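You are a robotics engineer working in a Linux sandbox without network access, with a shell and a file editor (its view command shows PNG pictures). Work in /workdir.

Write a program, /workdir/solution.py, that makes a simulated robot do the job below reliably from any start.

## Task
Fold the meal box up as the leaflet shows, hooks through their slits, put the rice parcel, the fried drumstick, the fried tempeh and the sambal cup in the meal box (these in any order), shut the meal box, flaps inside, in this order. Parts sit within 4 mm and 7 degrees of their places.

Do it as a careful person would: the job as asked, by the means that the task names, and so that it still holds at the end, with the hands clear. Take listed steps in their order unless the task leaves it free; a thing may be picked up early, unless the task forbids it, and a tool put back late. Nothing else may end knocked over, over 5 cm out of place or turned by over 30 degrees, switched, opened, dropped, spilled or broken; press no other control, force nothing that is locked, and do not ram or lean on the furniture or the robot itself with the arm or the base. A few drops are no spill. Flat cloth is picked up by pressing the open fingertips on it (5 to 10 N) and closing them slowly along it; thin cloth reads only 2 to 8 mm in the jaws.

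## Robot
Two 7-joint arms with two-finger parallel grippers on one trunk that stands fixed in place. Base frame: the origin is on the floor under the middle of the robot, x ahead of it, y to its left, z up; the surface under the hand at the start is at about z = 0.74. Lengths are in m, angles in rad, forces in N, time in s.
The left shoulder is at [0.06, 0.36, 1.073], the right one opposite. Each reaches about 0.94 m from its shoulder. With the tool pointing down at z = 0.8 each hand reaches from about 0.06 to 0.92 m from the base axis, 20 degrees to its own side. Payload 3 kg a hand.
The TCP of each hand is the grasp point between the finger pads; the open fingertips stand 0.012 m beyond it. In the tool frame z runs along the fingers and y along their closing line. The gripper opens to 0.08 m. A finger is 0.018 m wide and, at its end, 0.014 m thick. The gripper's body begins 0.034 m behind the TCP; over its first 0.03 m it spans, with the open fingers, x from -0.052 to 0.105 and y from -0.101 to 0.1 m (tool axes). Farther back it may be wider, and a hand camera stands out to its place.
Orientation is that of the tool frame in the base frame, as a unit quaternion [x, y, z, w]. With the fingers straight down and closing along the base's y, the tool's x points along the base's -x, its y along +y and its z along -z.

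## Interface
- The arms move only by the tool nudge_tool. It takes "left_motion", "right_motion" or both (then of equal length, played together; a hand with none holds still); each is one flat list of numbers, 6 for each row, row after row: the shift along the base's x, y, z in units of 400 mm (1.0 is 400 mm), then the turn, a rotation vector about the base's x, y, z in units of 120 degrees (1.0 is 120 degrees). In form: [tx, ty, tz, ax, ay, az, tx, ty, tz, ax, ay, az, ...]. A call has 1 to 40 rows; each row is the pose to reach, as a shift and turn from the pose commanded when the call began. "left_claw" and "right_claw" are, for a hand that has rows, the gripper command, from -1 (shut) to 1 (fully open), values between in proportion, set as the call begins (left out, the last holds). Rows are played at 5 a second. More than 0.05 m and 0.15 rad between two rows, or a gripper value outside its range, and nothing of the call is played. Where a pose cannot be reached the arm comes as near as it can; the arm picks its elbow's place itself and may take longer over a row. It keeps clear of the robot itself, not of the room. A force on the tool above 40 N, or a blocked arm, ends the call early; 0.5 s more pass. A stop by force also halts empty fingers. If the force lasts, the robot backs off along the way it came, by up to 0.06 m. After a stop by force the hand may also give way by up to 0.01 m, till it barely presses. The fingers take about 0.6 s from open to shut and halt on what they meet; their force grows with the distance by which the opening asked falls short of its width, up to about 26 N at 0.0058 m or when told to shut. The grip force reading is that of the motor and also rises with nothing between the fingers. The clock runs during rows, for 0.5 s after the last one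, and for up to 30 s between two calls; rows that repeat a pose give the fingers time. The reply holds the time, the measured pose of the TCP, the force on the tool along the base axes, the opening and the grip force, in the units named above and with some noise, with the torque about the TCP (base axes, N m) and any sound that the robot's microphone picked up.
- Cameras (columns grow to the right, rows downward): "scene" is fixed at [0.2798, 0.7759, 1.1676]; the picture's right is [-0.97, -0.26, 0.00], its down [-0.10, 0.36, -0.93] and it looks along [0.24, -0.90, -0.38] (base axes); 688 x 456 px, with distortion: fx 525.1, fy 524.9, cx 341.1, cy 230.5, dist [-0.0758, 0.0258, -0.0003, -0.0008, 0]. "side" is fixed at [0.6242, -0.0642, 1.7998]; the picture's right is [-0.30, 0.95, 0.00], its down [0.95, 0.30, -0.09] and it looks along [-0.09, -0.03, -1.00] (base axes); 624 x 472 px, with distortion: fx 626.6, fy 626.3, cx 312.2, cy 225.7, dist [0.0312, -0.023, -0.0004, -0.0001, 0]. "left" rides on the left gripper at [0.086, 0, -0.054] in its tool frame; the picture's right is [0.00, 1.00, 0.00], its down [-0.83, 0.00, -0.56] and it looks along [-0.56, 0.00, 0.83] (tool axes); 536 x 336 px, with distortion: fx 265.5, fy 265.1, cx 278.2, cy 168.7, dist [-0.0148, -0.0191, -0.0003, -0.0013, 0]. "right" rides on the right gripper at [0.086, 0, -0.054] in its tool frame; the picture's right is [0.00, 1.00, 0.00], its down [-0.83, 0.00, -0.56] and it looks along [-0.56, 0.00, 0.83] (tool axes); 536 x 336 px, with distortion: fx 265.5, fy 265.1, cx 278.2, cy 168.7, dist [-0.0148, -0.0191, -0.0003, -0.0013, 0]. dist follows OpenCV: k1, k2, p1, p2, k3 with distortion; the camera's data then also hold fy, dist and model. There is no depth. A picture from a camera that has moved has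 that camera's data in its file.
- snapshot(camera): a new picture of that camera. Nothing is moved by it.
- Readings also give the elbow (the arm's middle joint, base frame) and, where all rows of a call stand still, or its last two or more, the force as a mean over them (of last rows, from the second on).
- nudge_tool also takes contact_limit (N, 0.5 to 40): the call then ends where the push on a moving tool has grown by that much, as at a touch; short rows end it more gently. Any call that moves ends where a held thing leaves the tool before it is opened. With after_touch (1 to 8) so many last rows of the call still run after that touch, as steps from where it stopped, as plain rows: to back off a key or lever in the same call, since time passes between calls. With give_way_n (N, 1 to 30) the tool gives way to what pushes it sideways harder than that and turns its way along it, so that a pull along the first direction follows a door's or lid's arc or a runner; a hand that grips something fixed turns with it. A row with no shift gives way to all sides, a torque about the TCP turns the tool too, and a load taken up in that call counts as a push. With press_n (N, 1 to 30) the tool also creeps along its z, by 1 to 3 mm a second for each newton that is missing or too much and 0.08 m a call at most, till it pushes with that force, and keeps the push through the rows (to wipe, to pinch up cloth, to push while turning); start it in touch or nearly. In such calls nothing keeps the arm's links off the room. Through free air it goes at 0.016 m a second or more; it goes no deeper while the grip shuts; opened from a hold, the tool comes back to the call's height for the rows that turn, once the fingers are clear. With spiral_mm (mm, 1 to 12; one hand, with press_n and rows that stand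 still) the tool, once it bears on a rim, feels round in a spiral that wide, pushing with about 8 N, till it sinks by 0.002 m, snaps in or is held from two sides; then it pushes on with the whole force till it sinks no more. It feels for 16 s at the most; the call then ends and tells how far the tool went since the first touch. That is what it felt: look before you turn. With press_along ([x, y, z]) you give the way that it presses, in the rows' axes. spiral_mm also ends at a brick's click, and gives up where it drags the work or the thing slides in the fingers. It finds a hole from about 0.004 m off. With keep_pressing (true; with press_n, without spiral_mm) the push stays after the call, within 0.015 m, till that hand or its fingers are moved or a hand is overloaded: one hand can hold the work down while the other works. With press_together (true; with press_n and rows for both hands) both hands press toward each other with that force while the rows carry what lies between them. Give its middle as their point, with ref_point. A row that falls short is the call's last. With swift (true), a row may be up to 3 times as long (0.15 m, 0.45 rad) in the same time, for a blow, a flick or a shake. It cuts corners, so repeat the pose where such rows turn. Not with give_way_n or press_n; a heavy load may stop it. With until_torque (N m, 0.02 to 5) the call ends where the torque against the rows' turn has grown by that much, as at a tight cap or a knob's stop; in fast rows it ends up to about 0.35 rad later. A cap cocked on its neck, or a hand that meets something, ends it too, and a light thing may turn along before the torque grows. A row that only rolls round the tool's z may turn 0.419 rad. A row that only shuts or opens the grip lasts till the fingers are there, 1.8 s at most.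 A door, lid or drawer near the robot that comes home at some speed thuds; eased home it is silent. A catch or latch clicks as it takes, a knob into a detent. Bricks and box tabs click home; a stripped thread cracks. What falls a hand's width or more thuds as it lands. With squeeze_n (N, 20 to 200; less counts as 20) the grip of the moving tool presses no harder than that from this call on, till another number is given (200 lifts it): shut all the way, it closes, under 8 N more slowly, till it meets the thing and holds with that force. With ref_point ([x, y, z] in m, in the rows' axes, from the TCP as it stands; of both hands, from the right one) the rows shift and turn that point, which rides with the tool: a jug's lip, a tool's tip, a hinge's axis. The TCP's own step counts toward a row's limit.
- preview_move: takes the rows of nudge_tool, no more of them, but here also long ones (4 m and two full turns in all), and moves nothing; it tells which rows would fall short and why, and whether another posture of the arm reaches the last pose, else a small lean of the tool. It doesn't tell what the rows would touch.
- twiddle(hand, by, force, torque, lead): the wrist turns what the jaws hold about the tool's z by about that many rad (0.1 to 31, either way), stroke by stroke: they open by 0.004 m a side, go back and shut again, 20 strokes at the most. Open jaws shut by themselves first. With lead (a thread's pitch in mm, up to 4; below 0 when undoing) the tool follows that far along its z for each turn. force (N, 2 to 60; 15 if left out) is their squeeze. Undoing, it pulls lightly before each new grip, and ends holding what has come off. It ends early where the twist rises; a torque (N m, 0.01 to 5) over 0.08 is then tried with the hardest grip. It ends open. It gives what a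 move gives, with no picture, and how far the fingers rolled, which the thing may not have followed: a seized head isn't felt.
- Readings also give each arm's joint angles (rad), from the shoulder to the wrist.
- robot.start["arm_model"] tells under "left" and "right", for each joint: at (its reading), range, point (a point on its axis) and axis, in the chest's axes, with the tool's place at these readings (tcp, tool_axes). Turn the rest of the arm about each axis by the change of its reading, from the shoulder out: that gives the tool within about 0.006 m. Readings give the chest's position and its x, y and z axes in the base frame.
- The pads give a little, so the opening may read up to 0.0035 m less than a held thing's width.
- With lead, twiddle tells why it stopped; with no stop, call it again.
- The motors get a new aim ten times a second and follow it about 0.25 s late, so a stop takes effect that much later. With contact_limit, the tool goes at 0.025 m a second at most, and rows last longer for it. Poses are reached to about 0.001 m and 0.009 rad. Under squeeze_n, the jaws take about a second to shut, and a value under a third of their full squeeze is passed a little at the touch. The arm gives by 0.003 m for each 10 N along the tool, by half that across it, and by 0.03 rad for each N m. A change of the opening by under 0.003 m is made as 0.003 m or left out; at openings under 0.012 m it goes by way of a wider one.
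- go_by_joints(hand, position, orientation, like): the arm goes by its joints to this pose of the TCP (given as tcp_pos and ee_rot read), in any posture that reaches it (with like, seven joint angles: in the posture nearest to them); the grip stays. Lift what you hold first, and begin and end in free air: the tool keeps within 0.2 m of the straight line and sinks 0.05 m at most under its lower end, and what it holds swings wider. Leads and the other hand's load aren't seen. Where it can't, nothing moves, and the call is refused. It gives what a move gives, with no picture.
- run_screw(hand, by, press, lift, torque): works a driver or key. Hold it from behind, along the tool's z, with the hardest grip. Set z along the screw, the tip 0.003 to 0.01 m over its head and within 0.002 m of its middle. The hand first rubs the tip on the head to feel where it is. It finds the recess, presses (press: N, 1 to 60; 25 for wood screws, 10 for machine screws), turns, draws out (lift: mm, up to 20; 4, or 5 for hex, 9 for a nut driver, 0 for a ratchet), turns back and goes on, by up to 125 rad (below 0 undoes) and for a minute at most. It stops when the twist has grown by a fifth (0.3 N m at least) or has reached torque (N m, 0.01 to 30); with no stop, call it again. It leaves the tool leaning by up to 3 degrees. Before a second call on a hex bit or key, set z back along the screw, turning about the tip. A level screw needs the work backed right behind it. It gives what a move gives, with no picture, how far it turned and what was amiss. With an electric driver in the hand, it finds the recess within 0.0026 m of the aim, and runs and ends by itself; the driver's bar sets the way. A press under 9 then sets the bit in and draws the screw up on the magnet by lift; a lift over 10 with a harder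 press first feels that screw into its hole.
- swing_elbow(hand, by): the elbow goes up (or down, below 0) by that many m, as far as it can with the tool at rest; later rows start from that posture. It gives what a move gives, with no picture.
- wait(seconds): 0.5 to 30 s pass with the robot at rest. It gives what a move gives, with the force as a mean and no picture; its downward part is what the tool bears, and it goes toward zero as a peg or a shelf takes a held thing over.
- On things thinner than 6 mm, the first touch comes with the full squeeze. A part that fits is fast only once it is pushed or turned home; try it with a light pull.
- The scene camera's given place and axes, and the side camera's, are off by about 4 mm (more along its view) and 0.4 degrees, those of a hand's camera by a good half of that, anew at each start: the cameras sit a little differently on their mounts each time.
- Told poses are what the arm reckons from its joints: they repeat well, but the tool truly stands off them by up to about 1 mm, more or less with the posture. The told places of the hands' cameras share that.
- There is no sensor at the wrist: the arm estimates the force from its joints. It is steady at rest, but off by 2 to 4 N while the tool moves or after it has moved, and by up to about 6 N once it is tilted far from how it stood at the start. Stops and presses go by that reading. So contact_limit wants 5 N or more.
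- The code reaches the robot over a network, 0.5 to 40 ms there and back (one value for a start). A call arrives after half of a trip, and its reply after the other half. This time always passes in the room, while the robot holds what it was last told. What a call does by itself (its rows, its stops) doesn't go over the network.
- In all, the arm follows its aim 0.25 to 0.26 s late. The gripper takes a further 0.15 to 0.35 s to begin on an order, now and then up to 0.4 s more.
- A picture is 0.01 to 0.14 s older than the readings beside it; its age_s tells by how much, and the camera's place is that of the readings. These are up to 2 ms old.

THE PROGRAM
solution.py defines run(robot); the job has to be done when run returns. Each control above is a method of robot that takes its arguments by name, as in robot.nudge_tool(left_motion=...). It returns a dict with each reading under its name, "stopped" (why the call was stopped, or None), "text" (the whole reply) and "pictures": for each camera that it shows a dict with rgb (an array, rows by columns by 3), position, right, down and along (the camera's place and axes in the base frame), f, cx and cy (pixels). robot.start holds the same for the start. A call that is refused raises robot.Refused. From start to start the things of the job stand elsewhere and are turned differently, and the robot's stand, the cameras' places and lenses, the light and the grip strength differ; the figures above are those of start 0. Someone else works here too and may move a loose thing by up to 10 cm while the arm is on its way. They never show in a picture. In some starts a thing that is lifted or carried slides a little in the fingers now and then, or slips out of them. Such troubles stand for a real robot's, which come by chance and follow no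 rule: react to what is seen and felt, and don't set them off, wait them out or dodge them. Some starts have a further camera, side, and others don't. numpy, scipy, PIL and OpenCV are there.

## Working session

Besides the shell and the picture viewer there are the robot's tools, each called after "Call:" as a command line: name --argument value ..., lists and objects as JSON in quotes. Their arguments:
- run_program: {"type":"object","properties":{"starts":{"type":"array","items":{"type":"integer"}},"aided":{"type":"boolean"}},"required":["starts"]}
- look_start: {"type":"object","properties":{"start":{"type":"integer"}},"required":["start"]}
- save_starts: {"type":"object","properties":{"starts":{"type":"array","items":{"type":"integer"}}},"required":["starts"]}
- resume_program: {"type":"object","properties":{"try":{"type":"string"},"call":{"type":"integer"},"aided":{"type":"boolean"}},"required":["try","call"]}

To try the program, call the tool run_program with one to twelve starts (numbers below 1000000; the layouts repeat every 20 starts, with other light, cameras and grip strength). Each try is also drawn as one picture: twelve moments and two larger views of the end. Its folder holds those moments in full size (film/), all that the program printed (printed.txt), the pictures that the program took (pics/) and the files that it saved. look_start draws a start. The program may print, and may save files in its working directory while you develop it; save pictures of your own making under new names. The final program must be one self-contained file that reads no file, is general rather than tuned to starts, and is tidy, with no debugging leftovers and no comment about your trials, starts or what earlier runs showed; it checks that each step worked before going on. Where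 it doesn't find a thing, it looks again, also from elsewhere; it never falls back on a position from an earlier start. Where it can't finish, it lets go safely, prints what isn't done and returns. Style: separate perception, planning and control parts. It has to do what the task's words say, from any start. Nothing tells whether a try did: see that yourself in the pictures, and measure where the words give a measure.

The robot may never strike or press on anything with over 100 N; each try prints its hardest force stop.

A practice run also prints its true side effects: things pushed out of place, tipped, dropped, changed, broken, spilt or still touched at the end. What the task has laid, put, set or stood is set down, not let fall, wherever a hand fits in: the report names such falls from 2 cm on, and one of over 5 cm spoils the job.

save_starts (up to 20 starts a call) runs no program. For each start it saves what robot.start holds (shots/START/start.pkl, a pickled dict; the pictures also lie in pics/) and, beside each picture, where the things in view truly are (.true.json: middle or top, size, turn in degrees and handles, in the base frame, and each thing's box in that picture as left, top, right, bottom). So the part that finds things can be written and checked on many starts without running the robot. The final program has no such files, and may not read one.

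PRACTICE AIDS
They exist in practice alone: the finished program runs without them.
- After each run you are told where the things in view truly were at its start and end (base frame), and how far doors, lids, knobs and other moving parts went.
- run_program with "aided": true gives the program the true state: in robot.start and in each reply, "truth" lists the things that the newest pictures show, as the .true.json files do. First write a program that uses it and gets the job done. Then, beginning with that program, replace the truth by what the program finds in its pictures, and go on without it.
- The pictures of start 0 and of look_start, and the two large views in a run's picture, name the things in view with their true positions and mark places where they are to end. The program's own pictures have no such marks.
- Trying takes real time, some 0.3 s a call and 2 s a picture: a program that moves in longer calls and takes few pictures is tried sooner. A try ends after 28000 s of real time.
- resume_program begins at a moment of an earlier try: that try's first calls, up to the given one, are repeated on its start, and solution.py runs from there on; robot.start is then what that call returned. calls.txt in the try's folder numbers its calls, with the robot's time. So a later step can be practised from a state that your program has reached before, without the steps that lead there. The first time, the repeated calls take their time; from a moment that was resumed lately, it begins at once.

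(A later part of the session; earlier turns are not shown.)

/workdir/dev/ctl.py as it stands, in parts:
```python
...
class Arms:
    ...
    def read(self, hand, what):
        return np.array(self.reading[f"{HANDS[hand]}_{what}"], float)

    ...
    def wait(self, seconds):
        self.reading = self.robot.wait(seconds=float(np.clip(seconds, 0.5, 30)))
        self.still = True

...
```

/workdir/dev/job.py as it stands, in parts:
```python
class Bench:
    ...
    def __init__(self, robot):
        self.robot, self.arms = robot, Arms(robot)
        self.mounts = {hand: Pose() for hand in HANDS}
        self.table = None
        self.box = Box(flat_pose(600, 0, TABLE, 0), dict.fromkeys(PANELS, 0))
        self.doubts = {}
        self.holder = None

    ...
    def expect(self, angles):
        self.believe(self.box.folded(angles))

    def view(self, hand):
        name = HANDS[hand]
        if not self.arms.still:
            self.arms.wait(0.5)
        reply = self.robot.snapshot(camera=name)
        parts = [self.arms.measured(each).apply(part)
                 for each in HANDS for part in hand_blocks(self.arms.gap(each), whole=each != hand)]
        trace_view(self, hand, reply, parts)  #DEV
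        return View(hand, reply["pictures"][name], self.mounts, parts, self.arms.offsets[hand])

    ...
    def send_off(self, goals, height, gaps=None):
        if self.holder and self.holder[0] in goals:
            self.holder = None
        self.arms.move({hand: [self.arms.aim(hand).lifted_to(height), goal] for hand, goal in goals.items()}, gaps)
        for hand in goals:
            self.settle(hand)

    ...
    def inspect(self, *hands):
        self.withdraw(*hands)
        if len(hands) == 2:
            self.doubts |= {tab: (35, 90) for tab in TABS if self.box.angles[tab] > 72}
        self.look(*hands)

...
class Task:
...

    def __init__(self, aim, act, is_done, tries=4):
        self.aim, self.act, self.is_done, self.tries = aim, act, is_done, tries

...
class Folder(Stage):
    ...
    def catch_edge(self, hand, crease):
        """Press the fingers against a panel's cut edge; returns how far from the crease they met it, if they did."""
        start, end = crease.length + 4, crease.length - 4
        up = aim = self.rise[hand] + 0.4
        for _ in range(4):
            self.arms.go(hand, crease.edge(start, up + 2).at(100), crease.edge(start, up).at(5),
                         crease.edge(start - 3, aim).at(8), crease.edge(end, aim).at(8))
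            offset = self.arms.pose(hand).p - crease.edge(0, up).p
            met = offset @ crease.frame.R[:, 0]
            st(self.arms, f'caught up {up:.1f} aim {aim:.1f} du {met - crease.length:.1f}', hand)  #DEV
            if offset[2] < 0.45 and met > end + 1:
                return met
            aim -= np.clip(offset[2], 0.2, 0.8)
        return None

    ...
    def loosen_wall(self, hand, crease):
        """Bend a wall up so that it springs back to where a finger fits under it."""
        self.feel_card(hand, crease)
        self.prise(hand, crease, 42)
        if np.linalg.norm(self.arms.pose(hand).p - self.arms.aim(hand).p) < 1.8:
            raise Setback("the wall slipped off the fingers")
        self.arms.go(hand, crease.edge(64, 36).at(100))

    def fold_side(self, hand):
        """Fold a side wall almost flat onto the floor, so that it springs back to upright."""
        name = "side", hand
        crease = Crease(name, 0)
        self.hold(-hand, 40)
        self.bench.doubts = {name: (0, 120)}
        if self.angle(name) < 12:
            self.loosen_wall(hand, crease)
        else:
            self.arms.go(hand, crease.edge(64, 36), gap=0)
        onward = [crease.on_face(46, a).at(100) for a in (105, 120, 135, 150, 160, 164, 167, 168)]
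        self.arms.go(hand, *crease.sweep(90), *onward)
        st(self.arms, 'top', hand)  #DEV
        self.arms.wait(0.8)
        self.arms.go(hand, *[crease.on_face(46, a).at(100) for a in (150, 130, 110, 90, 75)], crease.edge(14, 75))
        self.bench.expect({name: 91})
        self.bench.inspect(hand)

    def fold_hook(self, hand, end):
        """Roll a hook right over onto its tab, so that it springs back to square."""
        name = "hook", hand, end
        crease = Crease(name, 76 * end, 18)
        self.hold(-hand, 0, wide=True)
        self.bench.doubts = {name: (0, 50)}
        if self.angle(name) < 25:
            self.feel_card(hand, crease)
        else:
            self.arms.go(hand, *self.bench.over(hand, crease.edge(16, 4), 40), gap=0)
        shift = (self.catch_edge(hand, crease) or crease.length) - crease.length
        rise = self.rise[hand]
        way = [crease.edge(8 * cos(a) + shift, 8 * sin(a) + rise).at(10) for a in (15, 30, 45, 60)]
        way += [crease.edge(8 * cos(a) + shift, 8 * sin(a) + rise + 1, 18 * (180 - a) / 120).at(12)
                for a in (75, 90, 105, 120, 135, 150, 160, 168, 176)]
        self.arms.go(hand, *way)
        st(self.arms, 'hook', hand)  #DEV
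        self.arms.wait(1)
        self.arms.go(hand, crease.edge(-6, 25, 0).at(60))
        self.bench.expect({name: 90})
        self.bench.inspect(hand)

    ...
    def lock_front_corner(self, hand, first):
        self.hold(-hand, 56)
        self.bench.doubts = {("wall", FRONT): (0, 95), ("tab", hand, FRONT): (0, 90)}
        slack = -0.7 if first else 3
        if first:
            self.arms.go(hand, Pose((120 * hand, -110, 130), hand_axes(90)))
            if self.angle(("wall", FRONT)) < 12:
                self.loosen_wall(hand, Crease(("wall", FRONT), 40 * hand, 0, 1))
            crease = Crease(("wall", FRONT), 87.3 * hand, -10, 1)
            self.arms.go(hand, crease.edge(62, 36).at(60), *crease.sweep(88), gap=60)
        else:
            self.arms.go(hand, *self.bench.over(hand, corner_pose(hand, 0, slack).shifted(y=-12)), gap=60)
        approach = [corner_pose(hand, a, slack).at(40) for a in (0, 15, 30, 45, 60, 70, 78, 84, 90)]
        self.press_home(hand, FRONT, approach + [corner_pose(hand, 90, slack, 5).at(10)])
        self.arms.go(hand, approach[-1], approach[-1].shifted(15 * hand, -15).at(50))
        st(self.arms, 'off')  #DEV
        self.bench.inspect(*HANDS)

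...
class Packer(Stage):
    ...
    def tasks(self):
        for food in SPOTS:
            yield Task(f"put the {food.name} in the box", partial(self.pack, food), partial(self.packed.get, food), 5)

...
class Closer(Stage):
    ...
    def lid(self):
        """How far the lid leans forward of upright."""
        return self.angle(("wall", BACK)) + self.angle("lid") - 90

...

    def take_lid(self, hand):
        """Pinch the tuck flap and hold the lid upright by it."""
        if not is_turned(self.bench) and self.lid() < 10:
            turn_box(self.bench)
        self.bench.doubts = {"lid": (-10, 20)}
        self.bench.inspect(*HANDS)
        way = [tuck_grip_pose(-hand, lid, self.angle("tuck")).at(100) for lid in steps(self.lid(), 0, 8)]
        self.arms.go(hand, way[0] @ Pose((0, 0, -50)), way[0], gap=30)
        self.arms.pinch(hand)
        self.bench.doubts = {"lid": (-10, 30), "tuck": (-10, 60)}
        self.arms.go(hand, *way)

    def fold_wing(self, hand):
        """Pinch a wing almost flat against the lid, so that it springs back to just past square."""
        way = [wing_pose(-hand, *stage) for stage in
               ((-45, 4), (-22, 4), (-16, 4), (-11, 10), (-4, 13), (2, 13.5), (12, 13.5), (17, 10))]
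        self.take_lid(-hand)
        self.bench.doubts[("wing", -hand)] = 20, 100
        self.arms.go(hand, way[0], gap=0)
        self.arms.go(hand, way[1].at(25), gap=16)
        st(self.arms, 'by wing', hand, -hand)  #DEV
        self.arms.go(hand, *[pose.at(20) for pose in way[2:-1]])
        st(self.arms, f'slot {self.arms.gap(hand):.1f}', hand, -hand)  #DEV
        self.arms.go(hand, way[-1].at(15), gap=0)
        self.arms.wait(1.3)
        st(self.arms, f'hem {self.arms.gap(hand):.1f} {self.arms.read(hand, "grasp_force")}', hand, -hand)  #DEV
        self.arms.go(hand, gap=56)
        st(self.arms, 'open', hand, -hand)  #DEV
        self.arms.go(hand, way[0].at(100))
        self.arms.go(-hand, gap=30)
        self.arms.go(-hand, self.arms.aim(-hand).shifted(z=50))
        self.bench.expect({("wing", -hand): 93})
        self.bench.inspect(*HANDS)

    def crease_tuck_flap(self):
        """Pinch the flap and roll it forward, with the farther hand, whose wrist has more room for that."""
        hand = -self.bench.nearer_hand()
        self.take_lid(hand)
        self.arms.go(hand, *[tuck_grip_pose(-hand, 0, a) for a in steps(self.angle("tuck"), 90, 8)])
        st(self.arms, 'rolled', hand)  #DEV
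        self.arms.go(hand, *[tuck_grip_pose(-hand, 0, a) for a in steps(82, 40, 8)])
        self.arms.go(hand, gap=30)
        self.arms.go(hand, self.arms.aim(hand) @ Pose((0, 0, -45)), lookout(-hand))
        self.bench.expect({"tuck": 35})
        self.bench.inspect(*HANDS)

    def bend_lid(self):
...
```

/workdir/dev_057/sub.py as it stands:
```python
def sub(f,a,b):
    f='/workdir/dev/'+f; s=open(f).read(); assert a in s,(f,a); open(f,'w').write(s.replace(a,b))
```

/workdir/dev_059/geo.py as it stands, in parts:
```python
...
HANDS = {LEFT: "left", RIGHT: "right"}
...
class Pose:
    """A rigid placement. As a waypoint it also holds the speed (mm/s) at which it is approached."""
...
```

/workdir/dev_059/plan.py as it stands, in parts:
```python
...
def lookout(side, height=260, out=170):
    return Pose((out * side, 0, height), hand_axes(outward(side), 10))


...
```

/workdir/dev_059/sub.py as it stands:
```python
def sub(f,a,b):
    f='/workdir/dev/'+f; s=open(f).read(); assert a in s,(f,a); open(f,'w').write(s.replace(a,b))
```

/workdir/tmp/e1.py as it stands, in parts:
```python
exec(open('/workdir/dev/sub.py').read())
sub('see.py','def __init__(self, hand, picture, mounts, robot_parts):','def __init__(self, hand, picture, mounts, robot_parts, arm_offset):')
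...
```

```bash
cd /workdir && cat > tmp/e2.py <<'E'
exec(open('/workdir/dev/sub.py').read())
sub('job.py','''            if offset[2] < 0.45 and met > end + 1:
                return met
            aim -= np.clip(offset[2], 0.2, 0.8)
''','''            if offset[2] > 0.45:
                aim -= min(offset[2], 0.8)
            elif met < end + 2:
                end = met - 3.5
            else:
                return met
''')
sub('job.py','''        up = aim = self.rise[hand] + 0.4
        for _ in range(4):''','''        up = aim = self.rise[hand] + 0.4
        for _ in range(5):''')
sub('job.py','.p) < 1.8:','.p) < 1.3:')
sub('job.py','self.arms.wait(0.8)','self.arms.wait(0.6)')
sub('job.py','self.arms.wait(1)\n','self.arms.wait(0.5)\n')
sub('job.py','self.arms.wait(1.3)','self.arms.wait(0.5)')
sub('job.py','slack = -0.7 if','slack = -1.6 if')
sub('job.py','def __init__(self, aim, act, is_done, tries=4):','def __init__(self, aim, act, is_done, tries=6):')
sub('job.py','partial(self.packed.get, food), 5)','partial(self.packed.get, food))')
sub('job.py','''        self.bench.expect({("wing", -hand): 93})
        self.bench.inspect(*HANDS)
''','''        self.bench.expect({("wing", -hand): 93})
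        self.inspect_flaps()
''')
sub('job.py','''Pose((0, 0, -45)), lookout(-hand))
        self.bench.expect({"tuck": 35})
        self.bench.inspect(*HANDS)
''','''Pose((0, 0, -45)), lookout(-hand))
        self.bench.expect({"tuck": 35})
        self.inspect_flaps()
''')
sub('job.py','''    def take_lid(self, hand):''','''    def inspect_flaps(self):
        """Look from higher up than usual, as the fingers would hide the top of the upright lid."""
        self.bench.send_off({hand: lookout(-hand, 340) for hand in HANDS}, 170)
        self.bench.inspect(*HANDS, height=340)

    def take_lid(self, hand):''')
E
sed -n 1,84p dev/plan.py
```

```text
# ======================================================================================
# Planning. With the lid toward the robot, the side x > 0 of the box is the left hand's,
# so a hand's number (+1 or -1) also names its side.
# ======================================================================================

FINGER_HALF_WIDTH = 9
POINTING_DOWN = np.diag([1.0, -1.0, -1.0])
VANTAGES = (350, 310), (370, 190), (480, 400)
EASY_POSTURE = vec(0, -0.5, 0.1, 2.4, 0, 1.2, 0)

# For each food, in the order of packing: how far along it the fingers grip, about where they set it down,
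# and in which directions they then push it, as they cannot let go of it next to a wall.
GRIPS = {RICE: -4, TEMPEH: 0, DRUMSTICK: -20, CUP: 0}
SPOTS = {RICE: (29, 4), TEMPEH: (-21, 4), DRUMSTICK: (-35, -23), CUP: (10, -33)}
SHOVES = (RICE, 0), (RICE, 90), (TEMPEH, 0), (TEMPEH, 90), (DRUMSTICK, 180)


def hand_axes(azimuth, pitch=0):
    """Fingers down with the camera toward azimuth, then pitched so that the camera sinks."""
    return turn("z", azimuth) @ turn("y", pitch) @ POINTING_DOWN


def outward(hand):
    return 90 - 90 * hand


def from_shoulder(hand, point):
    return point[:2] - vec(60, 360 * hand)


def bearing(hand, point):
    return heading(from_shoulder(hand, point))


def wrist_turn(hand, pose):
    """Roughly how far the last joint is from the middle of its range, for a pose in the base frame."""
    _, _, z, w = Rotation.from_matrix(pose.R @ POINTING_DOWN).as_quat()
    return wrap(2 * heading((w, z)) - 180 + 45 * hand - bearing(hand, pose.p))


def strain(hand, pose):
    """How near a pose in the base frame takes the arm to its limits, which lie at 1."""
    reach = np.linalg.norm(from_shoulder(hand, pose.p))
    return max(abs(wrist_turn(hand, pose)) / 155, reach / 790, -hand * pose.p[1] / 250)


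def elbow_spread(hand, frame, wide=False):
    """The posture that keeps an arm's wrist out of the other's way, for a box at frame.

    Wide suits an arm that holds the blank while the other works nearer to the robot.
    """
    own_side = np.clip(hand * frame.p[1] / 150, 0, 1.1)
    return 0.9 + 0.9 * own_side if wide else 0.3 + 0.5 * own_side


def interpolate(hand, start, way):
    """Rows of allowed size through base-frame waypoints, turning the way round that the wrist can."""
    rows = []
    for goal in way:
        twist = wrist_turn(hand, goal) - wrist_turn(hand, start) + bearing(hand, goal.p) - bearing(hand, start.p)
        tilt = Rotation.from_matrix(turn("z", -twist) @ goal.R @ start.R.T).as_rotvec()
        swing = abs(np.radians(twist)) + np.linalg.norm(tilt)
        need = max(max(np.linalg.norm(goal.p - start.p), 50 * swing) / (goal.speed / 5), swing / 0.145)
        count = max(1, int(np.ceil(need - 1e-6)))
        for t in np.arange(1, count + 1) / count:
            axes = turn("z", twist * t) @ Rotation.from_rotvec(tilt * t).as_matrix() @ start.R
            rows.append(Pose(start.p + (goal.p - start.p) * t, axes))
        start = goal
    return rows or [start]


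def pushing(point, azimuth, lean=0, camera=-1):
    """The fingers' leading edge at point, pushing toward azimuth with their narrow faces.

    A positive lean puts the wrist ahead of the fingertips. The camera leads (+1) or trails (-1).
    """
    axes = hand_axes(azimuth + 90 - 90 * camera, camera * lean)
    return Pose(vec(*point) - axes @ (FINGER_HALF_WIDTH * camera, 0, TIP), axes)


def lookout(side, height=260, out=170):
    return Pose((out * side, 0, height), hand_axes(outward(side), 10))
```

```bash
cd /workdir && sed -i 's/        self.bench.inspect(\*HANDS, height=340)/        self.bench.look(*HANDS)/' tmp/e2.py && python3 tmp/e2.py && python3 dev/mk.py && sed -n 60,81p dev/ksim.py && python3 dev/fake.py 10 2>&1 | tail -5
```

```text
    class Finder:
        def __init__(s,view,food): s.food=food
        def find(s,allowed): t=L[s.food.name]; return {flat_pose(*xy(s.food.name),744,t['yaw']+90*(s.food is S.TEMPEH)+180*(s.food is S.DRUMSTICK)):1} if allowed.sum()>9000 else {}
    S.FoodFinder=Finder; where={}
    def tt(task,B,attempt): f.task=S.ALL.index(task); f.B=B; where[f.task]=B.box.frame.p[:2].round(),attempt+1
    S.trace_task=tt; S.run(f)
    print(f'L{k} e{T.edge} at {where.get(2,[0])[0]} slides {where.get(1,(0,0))[1]} t{f.t:.0f}')
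    for t in sorted({t for t,_ in f.W}):
        bad=[f'{k} {v:.2f} {i}' for (tk,k),(v,i) in f.W.items() if tk==t and v<0]
        if bad and (not ONLY or t in ONLY): print('   ',t,'; '.join(bad))
    return f
Table0,fp0=S.Table,S.folding_place; ONLY=[int(x) for a in sys.argv if a[:2]=='T=' for x in a[2:].split(',')]
for n in('trace_look','trace_view','trace_stock','trace_end','st','log','ferr'): setattr(S,n,lambda *a:None)
S.print=lambda *a,**k: None if k or 'is folded' in a[0] else print(*a)
S.Bench.view=lambda s,h:collections.namedtuple('V','hand')(h); S.fit_box=lambda v,b,*a,**k:b; S.agreement=lambda v,b:1
ce=S.Folder.catch_edge; S.Folder.catch_edge=lambda s,h,c:(s.arms.go(h,c.edge(c.length+4,3).at(100),c.edge(c.length-2,1).at(8)),c.length)[1]
S.Folder.loosen_wall=lambda s,h,c:(s.feel_card(h,c),s.prise(h,c,42),s.arms.go(h,c.edge(64,36).at(100)))
S.Packer.holds=lambda *a:True; S.Arms.pinch=lambda s,h:s.go(h,gap=0)
if __name__=='__main__':
    sh=[eval(a[2:]) for a in sys.argv if a[:2]=='S='] or [(0,0,0)]
    for k in [int(a) for a in sys.argv[1:] if a.isdigit()] or range(20):
        for s_ in sh: simulate(k,s_)
The meal box is folded, filled and shut.
calls 256 pics 99 time 592.7
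```

```bash
cd /workdir && time dev/K -b T=20,21,22,23 | cut -c1-220 | head -24
```

```text
L0 e340 at [470.   0.] slides 1 t627
    23 lpalm -26.60 TF[ -0. -24. 115.] t599; lfing -8.31 TF[ -0.  37. 203.] t601
L1 e340 at [470. -10.] slides 1 t649
    23 lpalm -26.60 TF[ -0. -24. 115.] t621; lfing -8.31 TF[ -0.  37. 203.] t623
L2 e440 at [545. -15.] slides 2 t662
    23 lpalm -26.60 TF[ -0. -24. 115.] t634; lfing -8.31 TF[ -0.  37. 203.] t637
L3 e340 at [470.   0.] slides 1 t628
    23 lpalm -26.60 TF[ -0. -24. 115.] t600; lfing -8.31 TF[ -0.  37. 203.] t602
L4 e340 at [470.   0.] slides 2 t677
    23 lpalm -26.60 TF[ -0. -24. 115.] t649; lfing -8.31 TF[ -0.  37. 203.] t652
L5 e440 at [555.   0.] slides 2 t658
    23 lpalm -26.60 TF[ -0. -24. 115.] t630; lfing -8.31 TF[ -0.  37. 203.] t633
L6 e340 at [ 460. -120.] slides 2 t677
    23 lpalm -26.60 TF[  0. -24. 115.] t649; lfing -8.31 TF[  0.  37. 203.] t652
L7 e340 at [470.   0.] slides 2 t662
    23 lpalm -26.60 TF[ -0. -24. 115.] t634; lfing -8.31 TF[ -0.  37. 203.] t637
L8 e440 at [555.   0.] slides 1 t643
    23 lpalm -26.60 TF[ -0. -24. 115.] t615; lfing -8.31 TF[ -0.  37. 203.] t617
L9 e340 at [470.  -5.] slides 1 t639
    23 lpalm -26.60 TF[ -0. -24. 115.] t611; lfing -8.31 TF[ -0.  37. 203.] t614
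L10 e440 at [555. -95.] slides 1 t631
    23 lpalm -26.60 TF[  0. -24. 115.] t603; lfing -8.31 TF[  0.  37. 203.] t605
L11 e340 at [ 470. -140.] slides 2 t677
    23 lpalm -26.60 TF[  0. -24. 115.] t650; lfing -8.31 TF[  0.  37. 203.] t652
real	1m9.011s
user	2m15.335s
sys	0m0.622s
```

Call:
run_program --starts '[145,155,152,160,164,167,169,170,171,173,175,179]' --aided true

```text
start 145: the program ran to its end; ended at 865 s after 516 calls; force stops 0; side effects: none; picture: runs/060_start145/film.png
truly, at the start (base frame, m): meal box middle [0.614, 0.057, 0.741], turned -21.0 degrees; rice parcel middle [0.572, -0.389, 0.76], turned -172.0 degrees; meal box inside top [0.614, 0.057, 0.741], turned -21.0 degrees; fried drumstick middle [0.666, 0.429, 0.759], turned -94.0 degrees; fried tempeh middle [0.574, 0.428, 0.753], turned -108.0 degrees; sambal cup middle [0.552, -0.296, 0.757], turned -168.0 degrees; meal box front wall middle [0.583, -0.024, 0.741], turned to -0.0 degrees (shut 90.0, open 0.0); meal box left lid wing middle [0.587, 0.253, 0.741], turned to 0.0 degrees (shut 90.0, open 0.0); meal box front left corner tab middle [0.482, 0.017, 0.741], turned to 0.0 degrees (shut 90.0, open 0.0); yellow tray middle [0.638, 0.419, 0.746], turned -102.0 degrees; meal box tuck flap middle [0.701, 0.285, 0.741], turned to 0.0 degrees (shut 90.0, open 0.0); meal box lid middle [0.676, 0.219, 0.741], turned to -0.0 degrees (shut 90.0, open 0.0); meal box front right corner tab middle [0.686, -0.061, 0.741], turned to 0.0 degrees (shut 90.0, open 0.0); meal box front left hook middle [0.461, 0.034, 0.741], turned to 0.0 degrees (shut 90.0, open 0.0); meal box back left corner tab middle [0.543, 0.176, 0.741], turned to 0.0 degrees (shut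 90.0, open 0.0); pink tray middle [0.563, -0.35, 0.746], turned -168.0 degrees
truly, at the end (base frame, m): meal box middle [0.561, 0.008, 0.741], turned -94.0 degrees; meal box right lid wing middle [0.556, -0.077, 0.79], turned to 93.8 degrees (shut 90.0, open 0.0); meal box left lid wing middle [0.569, 0.093, 0.79], turned to 94.5 degrees (shut 90.0, open 0.0); meal box right wall middle [0.554, -0.08, 0.77], turned to 89.6 degrees (shut 90.0, open 0.0); meal box left wall middle [0.567, 0.095, 0.77], turned to 91.1 degrees (shut 90.0, open 0.0); meal box back right corner tab middle [0.594, -0.085, 0.768], turned to 89.8 degrees (shut 90.0, open 0.0); meal box back left corner tab middle [0.607, 0.095, 0.768], turned to 90.4 degrees (shut 90.0, open 0.0); meal box front right corner tab middle [0.514, -0.079, 0.768], turned to 89.7 degrees (shut 90.0, open 0.0); meal box front left corner tab middle [0.527, 0.101, 0.768], turned to 89.7 degrees (shut 90.0, open 0.0); meal box back left hook middle [0.586, 0.091, 0.759], turned to 92.3 degrees (shut 90.0, open 0.0); meal box lid middle [0.562, 0.008, 0.799], turned to 89.4 degrees (shut 90.0, open 0.0); meal box tuck flap middle [0.504, 0.012, 0.787], turned to 87.5 degrees (shut 90.0, open 0.0); meal box back wall middle [0.619, 0.004, 0.769], turned to 89.3 degrees (shut 90.0, open 0.0); meal box front wall middle [0.502, 0.012, 0.769], turned to 88.8 degrees (shut 90.0, open 0.0); pink tray middle [0.563, -0.35, 0.746], turned -168.0 degrees; yellow tray middle [0.638, 0.419, 0.746], turned -102.0 degrees
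truly, parts that move: meal box front wall turns from 90 (shut) to 0 (open) degrees: -0 at the start, -0 to 89.3 on the way, 88.8 at the end; meal box left lid wing turns from 90 (shut) to 0 (open) degrees: 0 at the start, -2.6 to 172 on the way, 94.5 at the end; meal box front left corner tab turns from 90 (shut) to 0 (open) degrees: 0 at the start, -0.2 to 90.6 on the way, 89.7 at the end; meal box tuck flap turns from 90 (shut) to 0 (open) degrees: 0 at the start, -2 to 105.1 on the way, 87.5 at the end; meal box lid turns from 90 (shut) to 0 (open) degrees: -0 at the start, -3.6 to 89.4 on the way, 89.4 at the end; meal box front right corner tab turns from 90 (shut) to 0 (open) degrees: 0 at the start, -0.2 to 90.6 on the way, 89.7 at the end; meal box front left hook turns from 90 (shut) to 0 (open) degrees: 0 at the start, -0.2 to 172 on the way, 92.5 at the end; meal box back left corner tab turns from 90 (shut) to 0 (open) degrees: 0 at the start, -0.2 to 126.2 on the way, 90.4 at the end
The meal box is folded, filled and shut.

start 155: the program ran to its end; ended at 444 s after 241 calls; force stops 0; side effects: none; picture: runs/060_start155/film.png
truly, at the start (base frame, m): meal box middle [0.553, -0.203, 0.741], turned -106.0 degrees; rice parcel middle [0.658, -0.466, 0.76], turned 67.0 degrees; meal box inside top [0.553, -0.203, 0.741], turned -106.0 degrees; fried drumstick middle [0.722, 0.155, 0.759], turned -38.0 degrees; fried tempeh middle [0.671, 0.079, 0.753], turned -52.0 degrees; sambal cup middle [0.748, -0.497, 0.757], turned 71.0 degrees; yellow tray middle [0.714, 0.127, 0.746], turned -46.0 degrees; meal box back left hook middle [0.665, -0.095, 0.741], turned to 0.0 degrees (shut 90.0, open 0.0); meal box left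 wall middle [0.587, -0.091, 0.741], turned to 0.0 degrees (shut 90.0, open 0.0); meal box back left corner tab middle [0.666, -0.123, 0.741], turned to 0.0 degrees (shut 90.0, open 0.0); meal box front left hook middle [0.519, -0.052, 0.741], turned to 0.0 degrees (shut 90.0, open 0.0); meal box left lid wing middle [0.746, -0.16, 0.741], turned to 0.0 degrees (shut 90.0, open 0.0); meal box front left corner tab middle [0.502, -0.074, 0.741], turned to 0.0 degrees (shut 90.0, open 0.0); meal box back wall middle [0.637, -0.228, 0.741], turned to -0.0 degrees (shut 90.0, open 0.0); leaflet middle [0.996, -0.07, 0.873], turned -87.0 degrees; meal box lid middle [0.72, -0.252, 0.741], turned to -0.0 degrees (shut 90.0, open 0.0)
truly, at the end (base frame, m): meal box middle [0.507, -0.152, 0.741], turned 98.0 degrees; rice parcel middle [0.658, -0.466, 0.76], turned 67.0 degrees; meal box inside top [0.507, -0.152, 0.742], turned 98.0 degrees; fried drumstick middle [0.722, 0.155, 0.759], turned -38.0 degrees; fried tempeh middle [0.671, 0.079, 0.753], turned -52.0 degrees; sambal cup middle [0.748, -0.497, 0.757], turned 71.0 degrees; meal box left wall middle [0.519, -0.239, 0.77], turned to 90.8 degrees (shut 90.0, open 0.0); meal box back left hook middle [0.446, -0.267, 0.778], turned to 92.9 degrees (shut 90.0, open 0.0); meal box right wall middle [0.494, -0.065, 0.77], turned to 90.4 degrees (shut 90.0, open 0.0); meal box back left corner tab middle [0.436, -0.263, 0.757], turned to 59.9 degrees (shut 90.0, open 0.0); meal box front right hook middle [0.564, -0.013, 0.746], turned to 92.0 degrees (shut 90.0, open 0.0); meal box back right hook middle [0.413, -0.033, 0.743], turned to -83.6 degrees (shut 90.0, open 0.0); meal box front left hook middle [0.601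, -0.27, 0.746], turned to 92.6 degrees (shut 90.0, open 0.0); meal box front left corner tab middle [0.607, -0.248, 0.741], turned to 0.2 degrees (shut 90.0, open 0.0); meal box front wall middle [0.593, -0.14, 0.741], turned to 0.7 degrees (shut 90.0, open 0.0); meal box back wall middle [0.421, -0.164, 0.741], turned to -0.1 degrees (shut 90.0, open 0.0)
truly, parts that move: meal box back left hook turns from 90 (shut) to 0 (open) degrees: 0 at the start, -0.4 to 172 on the way, 92.9 at the end; meal box left wall turns from 90 (shut) to 0 (open) degrees: 0 at the start, -0.7 to 168.7 on the way, 90.8 at the end; meal box back left corner tab turns from 90 (shut) to 0 (open) degrees: 0 at the start, -0.2 to 122.6 on the way, 59.9 at the end; meal box front left hook turns from 90 (shut) to 0 (open) degrees: 0 at the start, -0.1 to 172 on the way, 92.6 at the end; meal box left lid wing turns from 90 (shut) to 0 (open) degrees: 0 at the start, 0 to 66 on the way, 30.2 at the end; meal box front left corner tab turns from 90 (shut) to 0 (open) degrees: 0 at the start, -0.2 to 0.2 on the way, 0.2 at the end; meal box back wall turns from 90 (shut) to 0 (open) degrees: -0 at the start, -4.2 to 1 on the way, -0.1 at the end; meal box lid turns from 90 (shut) to 0 (open) degrees: -0 at the start, -2.9 to -0 on the way, -0.9 at the end
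Not done: fold the back left hook; crease the left wing; bend the back left tab; hook in the four corners; turn the box round; put the rice parcel in the box; put the fried tempeh in the box; put the fried drumstick in the box; put the sambal cup in the box; hook in any corner that has come loose; fold in the left wing; fold in the right wing; crease the tuck flap; bend the lid forward; shut the lid with its flaps inside

start 152: the program ran to its end; ended at 848 s after 504 calls; force stops 0; side effects: none; picture: runs/060_start152/film.png
truly, at the start (base frame, m): meal box middle [0.687, 0.057, 0.741], turned 103.0 degrees; rice parcel middle [0.524, -0.214, 0.76], turned 4.0 degrees; meal box inside top [0.687, 0.057, 0.741], turned 103.0 degrees; fried drumstick middle [0.688, 0.405, 0.759], turned -34.0 degrees; fried tempeh middle [0.643, 0.325, 0.753], turned -48.0 degrees; sambal cup middle [0.537, -0.308, 0.757], turned 8.0 degrees; meal box back left hook middle [0.642, -0.092, 0.741], turned to 0.0 degrees (shut 90.0, open 0.0); meal box back left corner tab middle [0.627, -0.068, 0.741], turned to 0.0 degrees (shut 90.0, open 0.0); meal box left lid wing middle [0.539, -0.074, 0.741], turned to 0.0 degrees (shut 90.0, open 0.0); pink tray middle [0.53, -0.254, 0.746], turned 8.0 degrees; meal box left wall middle [0.712, -0.057, 0.741], turned to 0.0 degrees (shut 90.0, open 0.0); meal box back right hook middle [0.583, 0.172, 0.741], turned to 0.0 degrees (shut 90.0, open 0.0); meal box lid middle [0.518, 0.019, 0.741], turned to -0.0 degrees (shut 90.0, open 0.0); meal box back wall middle [0.602, 0.038, 0.741], turned to -0.0 degrees (shut 90.0, open 0.0); meal box right lid wing middle [0.497, 0.112, 0.741], turned to 0.0 degrees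 (shut 90.0, open 0.0); meal box back right corner tab middle [0.579, 0.144, 0.741], turned to 0.0 degrees (shut 90.0, open 0.0)
truly, at the end (base frame, m): meal box middle [0.554, 0.053, 0.741], turned -96.0 degrees; rice parcel middle [0.567, 0.002, 0.757], turned -91.0 degrees; meal box left lid wing middle [0.565, 0.137, 0.789], turned to 95.1 degrees (shut 90.0, open 0.0); meal box right lid wing middle [0.548, -0.032, 0.789], turned to 93.9 degrees (shut 90.0, open 0.0); meal box left wall middle [0.563, 0.141, 0.77], turned to 90.5 degrees (shut 90.0, open 0.0); meal box right wall middle [0.546, -0.035, 0.77], turned to 89.6 degrees (shut 90.0, open 0.0); meal box back left corner tab middle [0.603, 0.139, 0.768], turned to 90.3 degrees (shut 90.0, open 0.0); meal box front left corner tab middle [0.523, 0.147, 0.768], turned to 89.8 degrees (shut 90.0, open 0.0); meal box back right corner tab middle [0.585, -0.041, 0.768], turned to 89.7 degrees (shut 90.0, open 0.0); meal box front right corner tab middle [0.506, -0.033, 0.768], turned to 89.7 degrees (shut 90.0, open 0.0); meal box lid middle [0.556, 0.053, 0.799], turned to 90.4 degrees (shut 90.0, open 0.0); meal box tuck flap middle [0.498, 0.059, 0.786], turned to 86.2 degrees (shut 90.0, open 0.0); meal box back wall middle [0.613, 0.047, 0.769], turned to 88.9 degrees (shut 90.0, open 0.0); pink tray middle [0.53, -0.254, 0.746], turned 8.0 degrees; meal box front wall middle [0.496, 0.059, 0.769], turned to 88.8 degrees (shut 90.0, open 0.0); yellow tray middle [0.683, 0.377, 0.746], turned -42.0 degrees
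truly, parts that move: meal box back left hook turns from 90 (shut) to 0 (open) degrees: 0 at the start, -0.1 to 172 on the way, 92.4 at the end; meal box back left corner tab turns from 90 (shut) to 0 (open) degrees: 0 at the start, -0.2 to 122.3 on the way, 90.3 at the end; meal box left lid wing turns from 90 (shut) to 0 (open) degrees: 0 at the start, -0.6 to 172 on the way, 95.1 at the end; meal box left wall turns from 90 (shut) to 0 (open) degrees: 0 at the start, 0 to 167.8 on the way, 90.5 at the end; meal box back right hook turns from 90 (shut) to 0 (open) degrees: 0 at the start, -0.2 to 172 on the way, 92.8 at the end; meal box lid turns from 90 (shut) to 0 (open) degrees: -0 at the start, -2.3 to 90.4 on the way, 90.4 at the end; meal box back wall turns from 90 (shut) to 0 (open) degrees: -0 at the start, -0 to 90.5 on the way, 88.9 at the end; meal box right lid wing turns from 90 (shut) to 0 (open) degrees: 0 at the start, 0 to 172 on the way, 93.9 at the end
The meal box is folded, filled and shut.

start 160: the program ran to its end; ended at 827 s after 513 calls; force stops 0; side effects: none; picture: runs/060_start160/film.png
truly, at the start (base frame, m): meal box middle [0.578, -0.066, 0.741], turned 86.0 degrees; rice parcel middle [0.56, -0.395, 0.76], turned 132.0 degrees; meal box inside top [0.578, -0.066, 0.741], turned 86.0 degrees; fried drumstick middle [0.51, 0.307, 0.759], turned 94.0 degrees; fried tempeh middle [0.601, 0.321, 0.753], turned 80.0 degrees; sambal cup middle [0.626, -0.327, 0.757], turned 136.0 degrees; meal box back left hook middle [0.493, -0.196, 0.741], turned to 0.0 degrees (shut 90.0, open 0.0); meal box back left corner tab middle [0.486, -0.169, 0.741], turned to 0.0 degrees (shut 90.0, open 0.0);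 meal box left wall middle [0.57, -0.183, 0.741], turned to 0.0 degrees (shut 90.0, open 0.0); meal box left lid wing middle [0.399, -0.15, 0.741], turned to 0.0 degrees (shut 90.0, open 0.0); meal box back wall middle [0.491, -0.061, 0.741], turned to -0.0 degrees (shut 90.0, open 0.0); meal box front left hook middle [0.645, -0.206, 0.741], turned to 0.0 degrees (shut 90.0, open 0.0); pink tray middle [0.588, -0.366, 0.746], turned 136.0 degrees; meal box front left corner tab middle [0.656, -0.181, 0.741], turned to 0.0 degrees (shut 90.0, open 0.0); meal box lid middle [0.406, -0.055, 0.741], turned to -0.0 degrees (shut 90.0, open 0.0); yellow tray middle [0.536, 0.32, 0.746], turned 86.0 degrees
truly, at the end (base frame, m): meal box middle [0.452, 0.001, 0.741], turned -90.0 degrees; fried drumstick middle [0.456, 0.054, 0.756], turned 80.0 degrees; meal box left lid wing middle [0.453, 0.086, 0.789], turned to 94.4 degrees (shut 90.0, open 0.0); meal box right lid wing middle [0.454, -0.084, 0.789], turned to 95.2 degrees (shut 90.0, open 0.0); meal box left wall middle [0.451, 0.089, 0.77], turned to 90.1 degrees (shut 90.0, open 0.0); meal box right wall middle [0.452, -0.087, 0.77], turned to 90.9 degrees (shut 90.0, open 0.0); meal box back left corner tab middle [0.491, 0.091, 0.768], turned to 90.3 degrees (shut 90.0, open 0.0); meal box front left corner tab middle [0.412, 0.091, 0.768], turned to 89.9 degrees (shut 90.0, open 0.0); meal box back right corner tab middle [0.492, -0.089, 0.768], turned to 90.3 degrees (shut 90.0, open 0.0); meal box front right corner tab middle [0.413, -0.089, 0.768], turned to 89.8 degrees (shut 90.0, open 0.0); meal box lid middle [0.453, 0.001, 0.799], turned to 89.3 degrees (shut 90.0, open 0.0); meal box tuck flap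 middle [0.395, 0.001, 0.786], turned to 89.3 degrees (shut 90.0, open 0.0); meal box back wall middle [0.51, 0.001, 0.769], turned to 89.9 degrees (shut 90.0, open 0.0); meal box front wall middle [0.393, 0.001, 0.769], turned to 89.7 degrees (shut 90.0, open 0.0); yellow tray middle [0.536, 0.32, 0.746], turned 86.0 degrees; pink tray middle [0.588, -0.366, 0.746], turned 136.0 degrees
truly, parts that move: meal box back left hook turns from 90 (shut) to 0 (open) degrees: 0 at the start, -0.1 to 172 on the way, 91.9 at the end; meal box back left corner tab turns from 90 (shut) to 0 (open) degrees: 0 at the start, -0.1 to 125.3 on the way, 90.3 at the end; meal box left wall turns from 90 (shut) to 0 (open) degrees: 0 at the start, 0 to 168 on the way, 90.1 at the end; meal box left lid wing turns from 90 (shut) to 0 (open) degrees: 0 at the start, -0.1 to 172 on the way, 94.4 at the end; meal box back wall turns from 90 (shut) to 0 (open) degrees: -0 at the start, -0 to 90.5 on the way, 89.9 at the end; meal box front left hook turns from 90 (shut) to 0 (open) degrees: 0 at the start, -0.1 to 172 on the way, 92.2 at the end; meal box front left corner tab turns from 90 (shut) to 0 (open) degrees: 0 at the start, -0.2 to 90.6 on the way, 89.9 at the end; meal box lid turns from 90 (shut) to 0 (open) degrees: -0 at the start, -2.8 to 89.3 on the way, 89.3 at the end
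The meal box is folded, filled and shut.

start 164: the program ran to its end; ended at 898 s after 515 calls; force stops 0; side effects: none; picture: runs/060_start164/film.png
truly, at the start (base frame, m): meal box middle [0.52, 0.014, 0.741], turned -58.0 degrees; rice parcel middle [0.53, -0.273, 0.76], turned -97.0 degrees; meal box inside top [0.52, 0.014, 0.741], turned -58.0 degrees; fried drumstick middle [0.525, 0.301, 0.759], turned -111.0 degrees; fried tempeh middle [0.437, 0.327, 0.753], turned -125.0 degrees; sambal cup middle [0.435, -0.268, 0.757], turned -93.0 degrees; yellow tray middle [0.496, 0.3, 0.746], turned -119.0 degrees; meal box back left hook middle [0.512, 0.169, 0.741], turned to 0.0 degrees (shut 90.0, open 0.0); meal box back left corner tab middle [0.534, 0.152, 0.741], turned to 0.0 degrees (shut 90.0, open 0.0); meal box left lid wing middle [0.615, 0.187, 0.741], turned to 0.0 degrees (shut 90.0, open 0.0); pink tray middle [0.49, -0.271, 0.746], turned -93.0 degrees; meal box front right hook middle [0.528, -0.141, 0.741], turned to 0.0 degrees (shut 90.0, open 0.0); meal box front right corner tab middle [0.506, -0.124, 0.741], turned to 0.0 degrees (shut 90.0, open 0.0); meal box left wall middle [0.457, 0.113, 0.741], turned to 0.0 degrees (shut 90.0, open 0.0); meal box right wall middle [0.583, -0.085, 0.741], turned to 0.0 degrees (shut 90.0, open 0.0); meal box front left hook middle [0.383, 0.087, 0.741], turned to 0.0 degrees (shut 90.0, open 0.0)
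truly, at the end (base frame, m): meal box middle [0.448, 0.002, 0.741], turned -89.0 degrees; meal box left lid wing middle [0.449, 0.086, 0.789], turned to 96.2 degrees (shut 90.0, open 0.0); meal box right lid wing middle [0.451, -0.083, 0.789], turned to 94.4 degrees (shut 90.0, open 0.0); meal box left wall middle [0.447, 0.089, 0.77], turned to 91.2 degrees (shut 90.0, open 0.0); meal box right wall middle [0.449, -0.086, 0.77], turned to 90.2 degrees (shut 90.0, open 0.0); meal box back left corner tab middle [0.487, 0.092, 0.768], turned to 90.4 degrees (shut 90.0, open 0.0); meal box front left corner tab middle [0.407, 0.091, 0.768], turned to 89.8 degrees (shut 90.0, open 0.0); meal box back right corner tab middle [0.489, -0.088, 0.768], turned to 89.9 degrees (shut 90.0, open 0.0); meal box front right corner tab middle [0.409, -0.089, 0.768], turned to 90.1 degrees (shut 90.0, open 0.0); meal box lid middle [0.45, 0.002, 0.799], turned to 90.2 degrees (shut 90.0, open 0.0); meal box tuck flap middle [0.391, 0.001, 0.786], turned to 87.0 degrees (shut 90.0, open 0.0); pink tray middle [0.49, -0.271, 0.746], turned -93.0 degrees; meal box back wall middle [0.506, 0.003, 0.769], turned to 89.0 degrees (shut 90.0, open 0.0); meal box front wall middle [0.389, 0.001, 0.769], turned to 89.3 degrees (shut 90.0, open 0.0); yellow tray middle [0.496, 0.3, 0.746], turned -119.0 degrees
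truly, parts that move: meal box back left hook turns from 90 (shut) to 0 (open) degrees: 0 at the start, -0.2 to 172 on the way, 92.5 at the end; meal box back left corner tab turns from 90 (shut) to 0 (open) degrees: 0 at the start, -0.2 to 125.4 on the way, 90.4 at the end; meal box left lid wing turns from 90 (shut) to 0 (open) degrees: 0 at the start, -0.2 to 172 on the way, 96.2 at the end; meal box front right hook turns from 90 (shut) to 0 (open) degrees: 0 at the start, -0.3 to 172 on the way, 92.3 at the end; meal box front right corner tab turns from 90 (shut) to 0 (open) degrees: 0 at the start, -0.2 to 90.6 on the way, 90.1 at the end; meal box left wall turns from 90 (shut) to 0 (open) degrees: 0 at the start, 0 to 167.4 on the way, 91.2 at the end; meal box right wall turns from 90 (shut) to 0 (open) degrees: 0 at the start, 0 to 167.6 on the way, 90.2 at the end; meal box front left hook turns from 90 (shut) to 0 (open) degrees: 0 at the start, -0.1 to 172 on the way, 92.6 at the end
The meal box is folded, filled and shut.

start 167: the program ran to its end; ended at 846 s after 506 calls; force stops 0; side effects: none; picture: runs/060_start167/film.png
truly, at the start (base frame, m): meal box middle [0.521, 0.113, 0.741], turned -158.0 degrees; rice parcel middle [0.526, -0.342, 0.76], turned 109.0 degrees; meal box inside top [0.521, 0.113, 0.741], turned -158.0 degrees; fried drumstick middle [0.643, 0.393, 0.759], turned 84.0 degrees; fried tempeh middle [0.735, 0.391, 0.753], turned 70.0 degrees; sambal cup middle [0.614, -0.305, 0.757], turned 113.0 degrees; meal box tuck flap middle [0.611, -0.113, 0.741], turned to 0.0 degrees (shut 90.0, open 0.0); meal box lid middle [0.585, -0.048, 0.741], turned to -0.0 degrees (shut 90.0, open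 0.0); meal box right lid wing middle [0.496, -0.083, 0.741], turned to 0.0 degrees (shut 90.0, open 0.0); meal box left lid wing middle [0.673, -0.012, 0.741], turned to 0.0 degrees (shut 90.0, open 0.0); meal box back wall middle [0.553, 0.032, 0.741], turned to -0.0 degrees (shut 90.0, open 0.0); meal box back right corner tab middle [0.451, -0.007, 0.741], turned to 0.0 degrees (shut 90.0, open 0.0); pink tray middle [0.563, -0.326, 0.746], turned 113.0 degrees; meal box back right hook middle [0.423, -0.008, 0.741], turned to 0.0 degrees (shut 90.0, open 0.0); meal box back left corner tab middle [0.653, 0.074, 0.741], turned to 0.0 degrees (shut 90.0, open 0.0); meal box front wall middle [0.488, 0.194, 0.741], turned to -0.0 degrees (shut 90.0, open 0.0)
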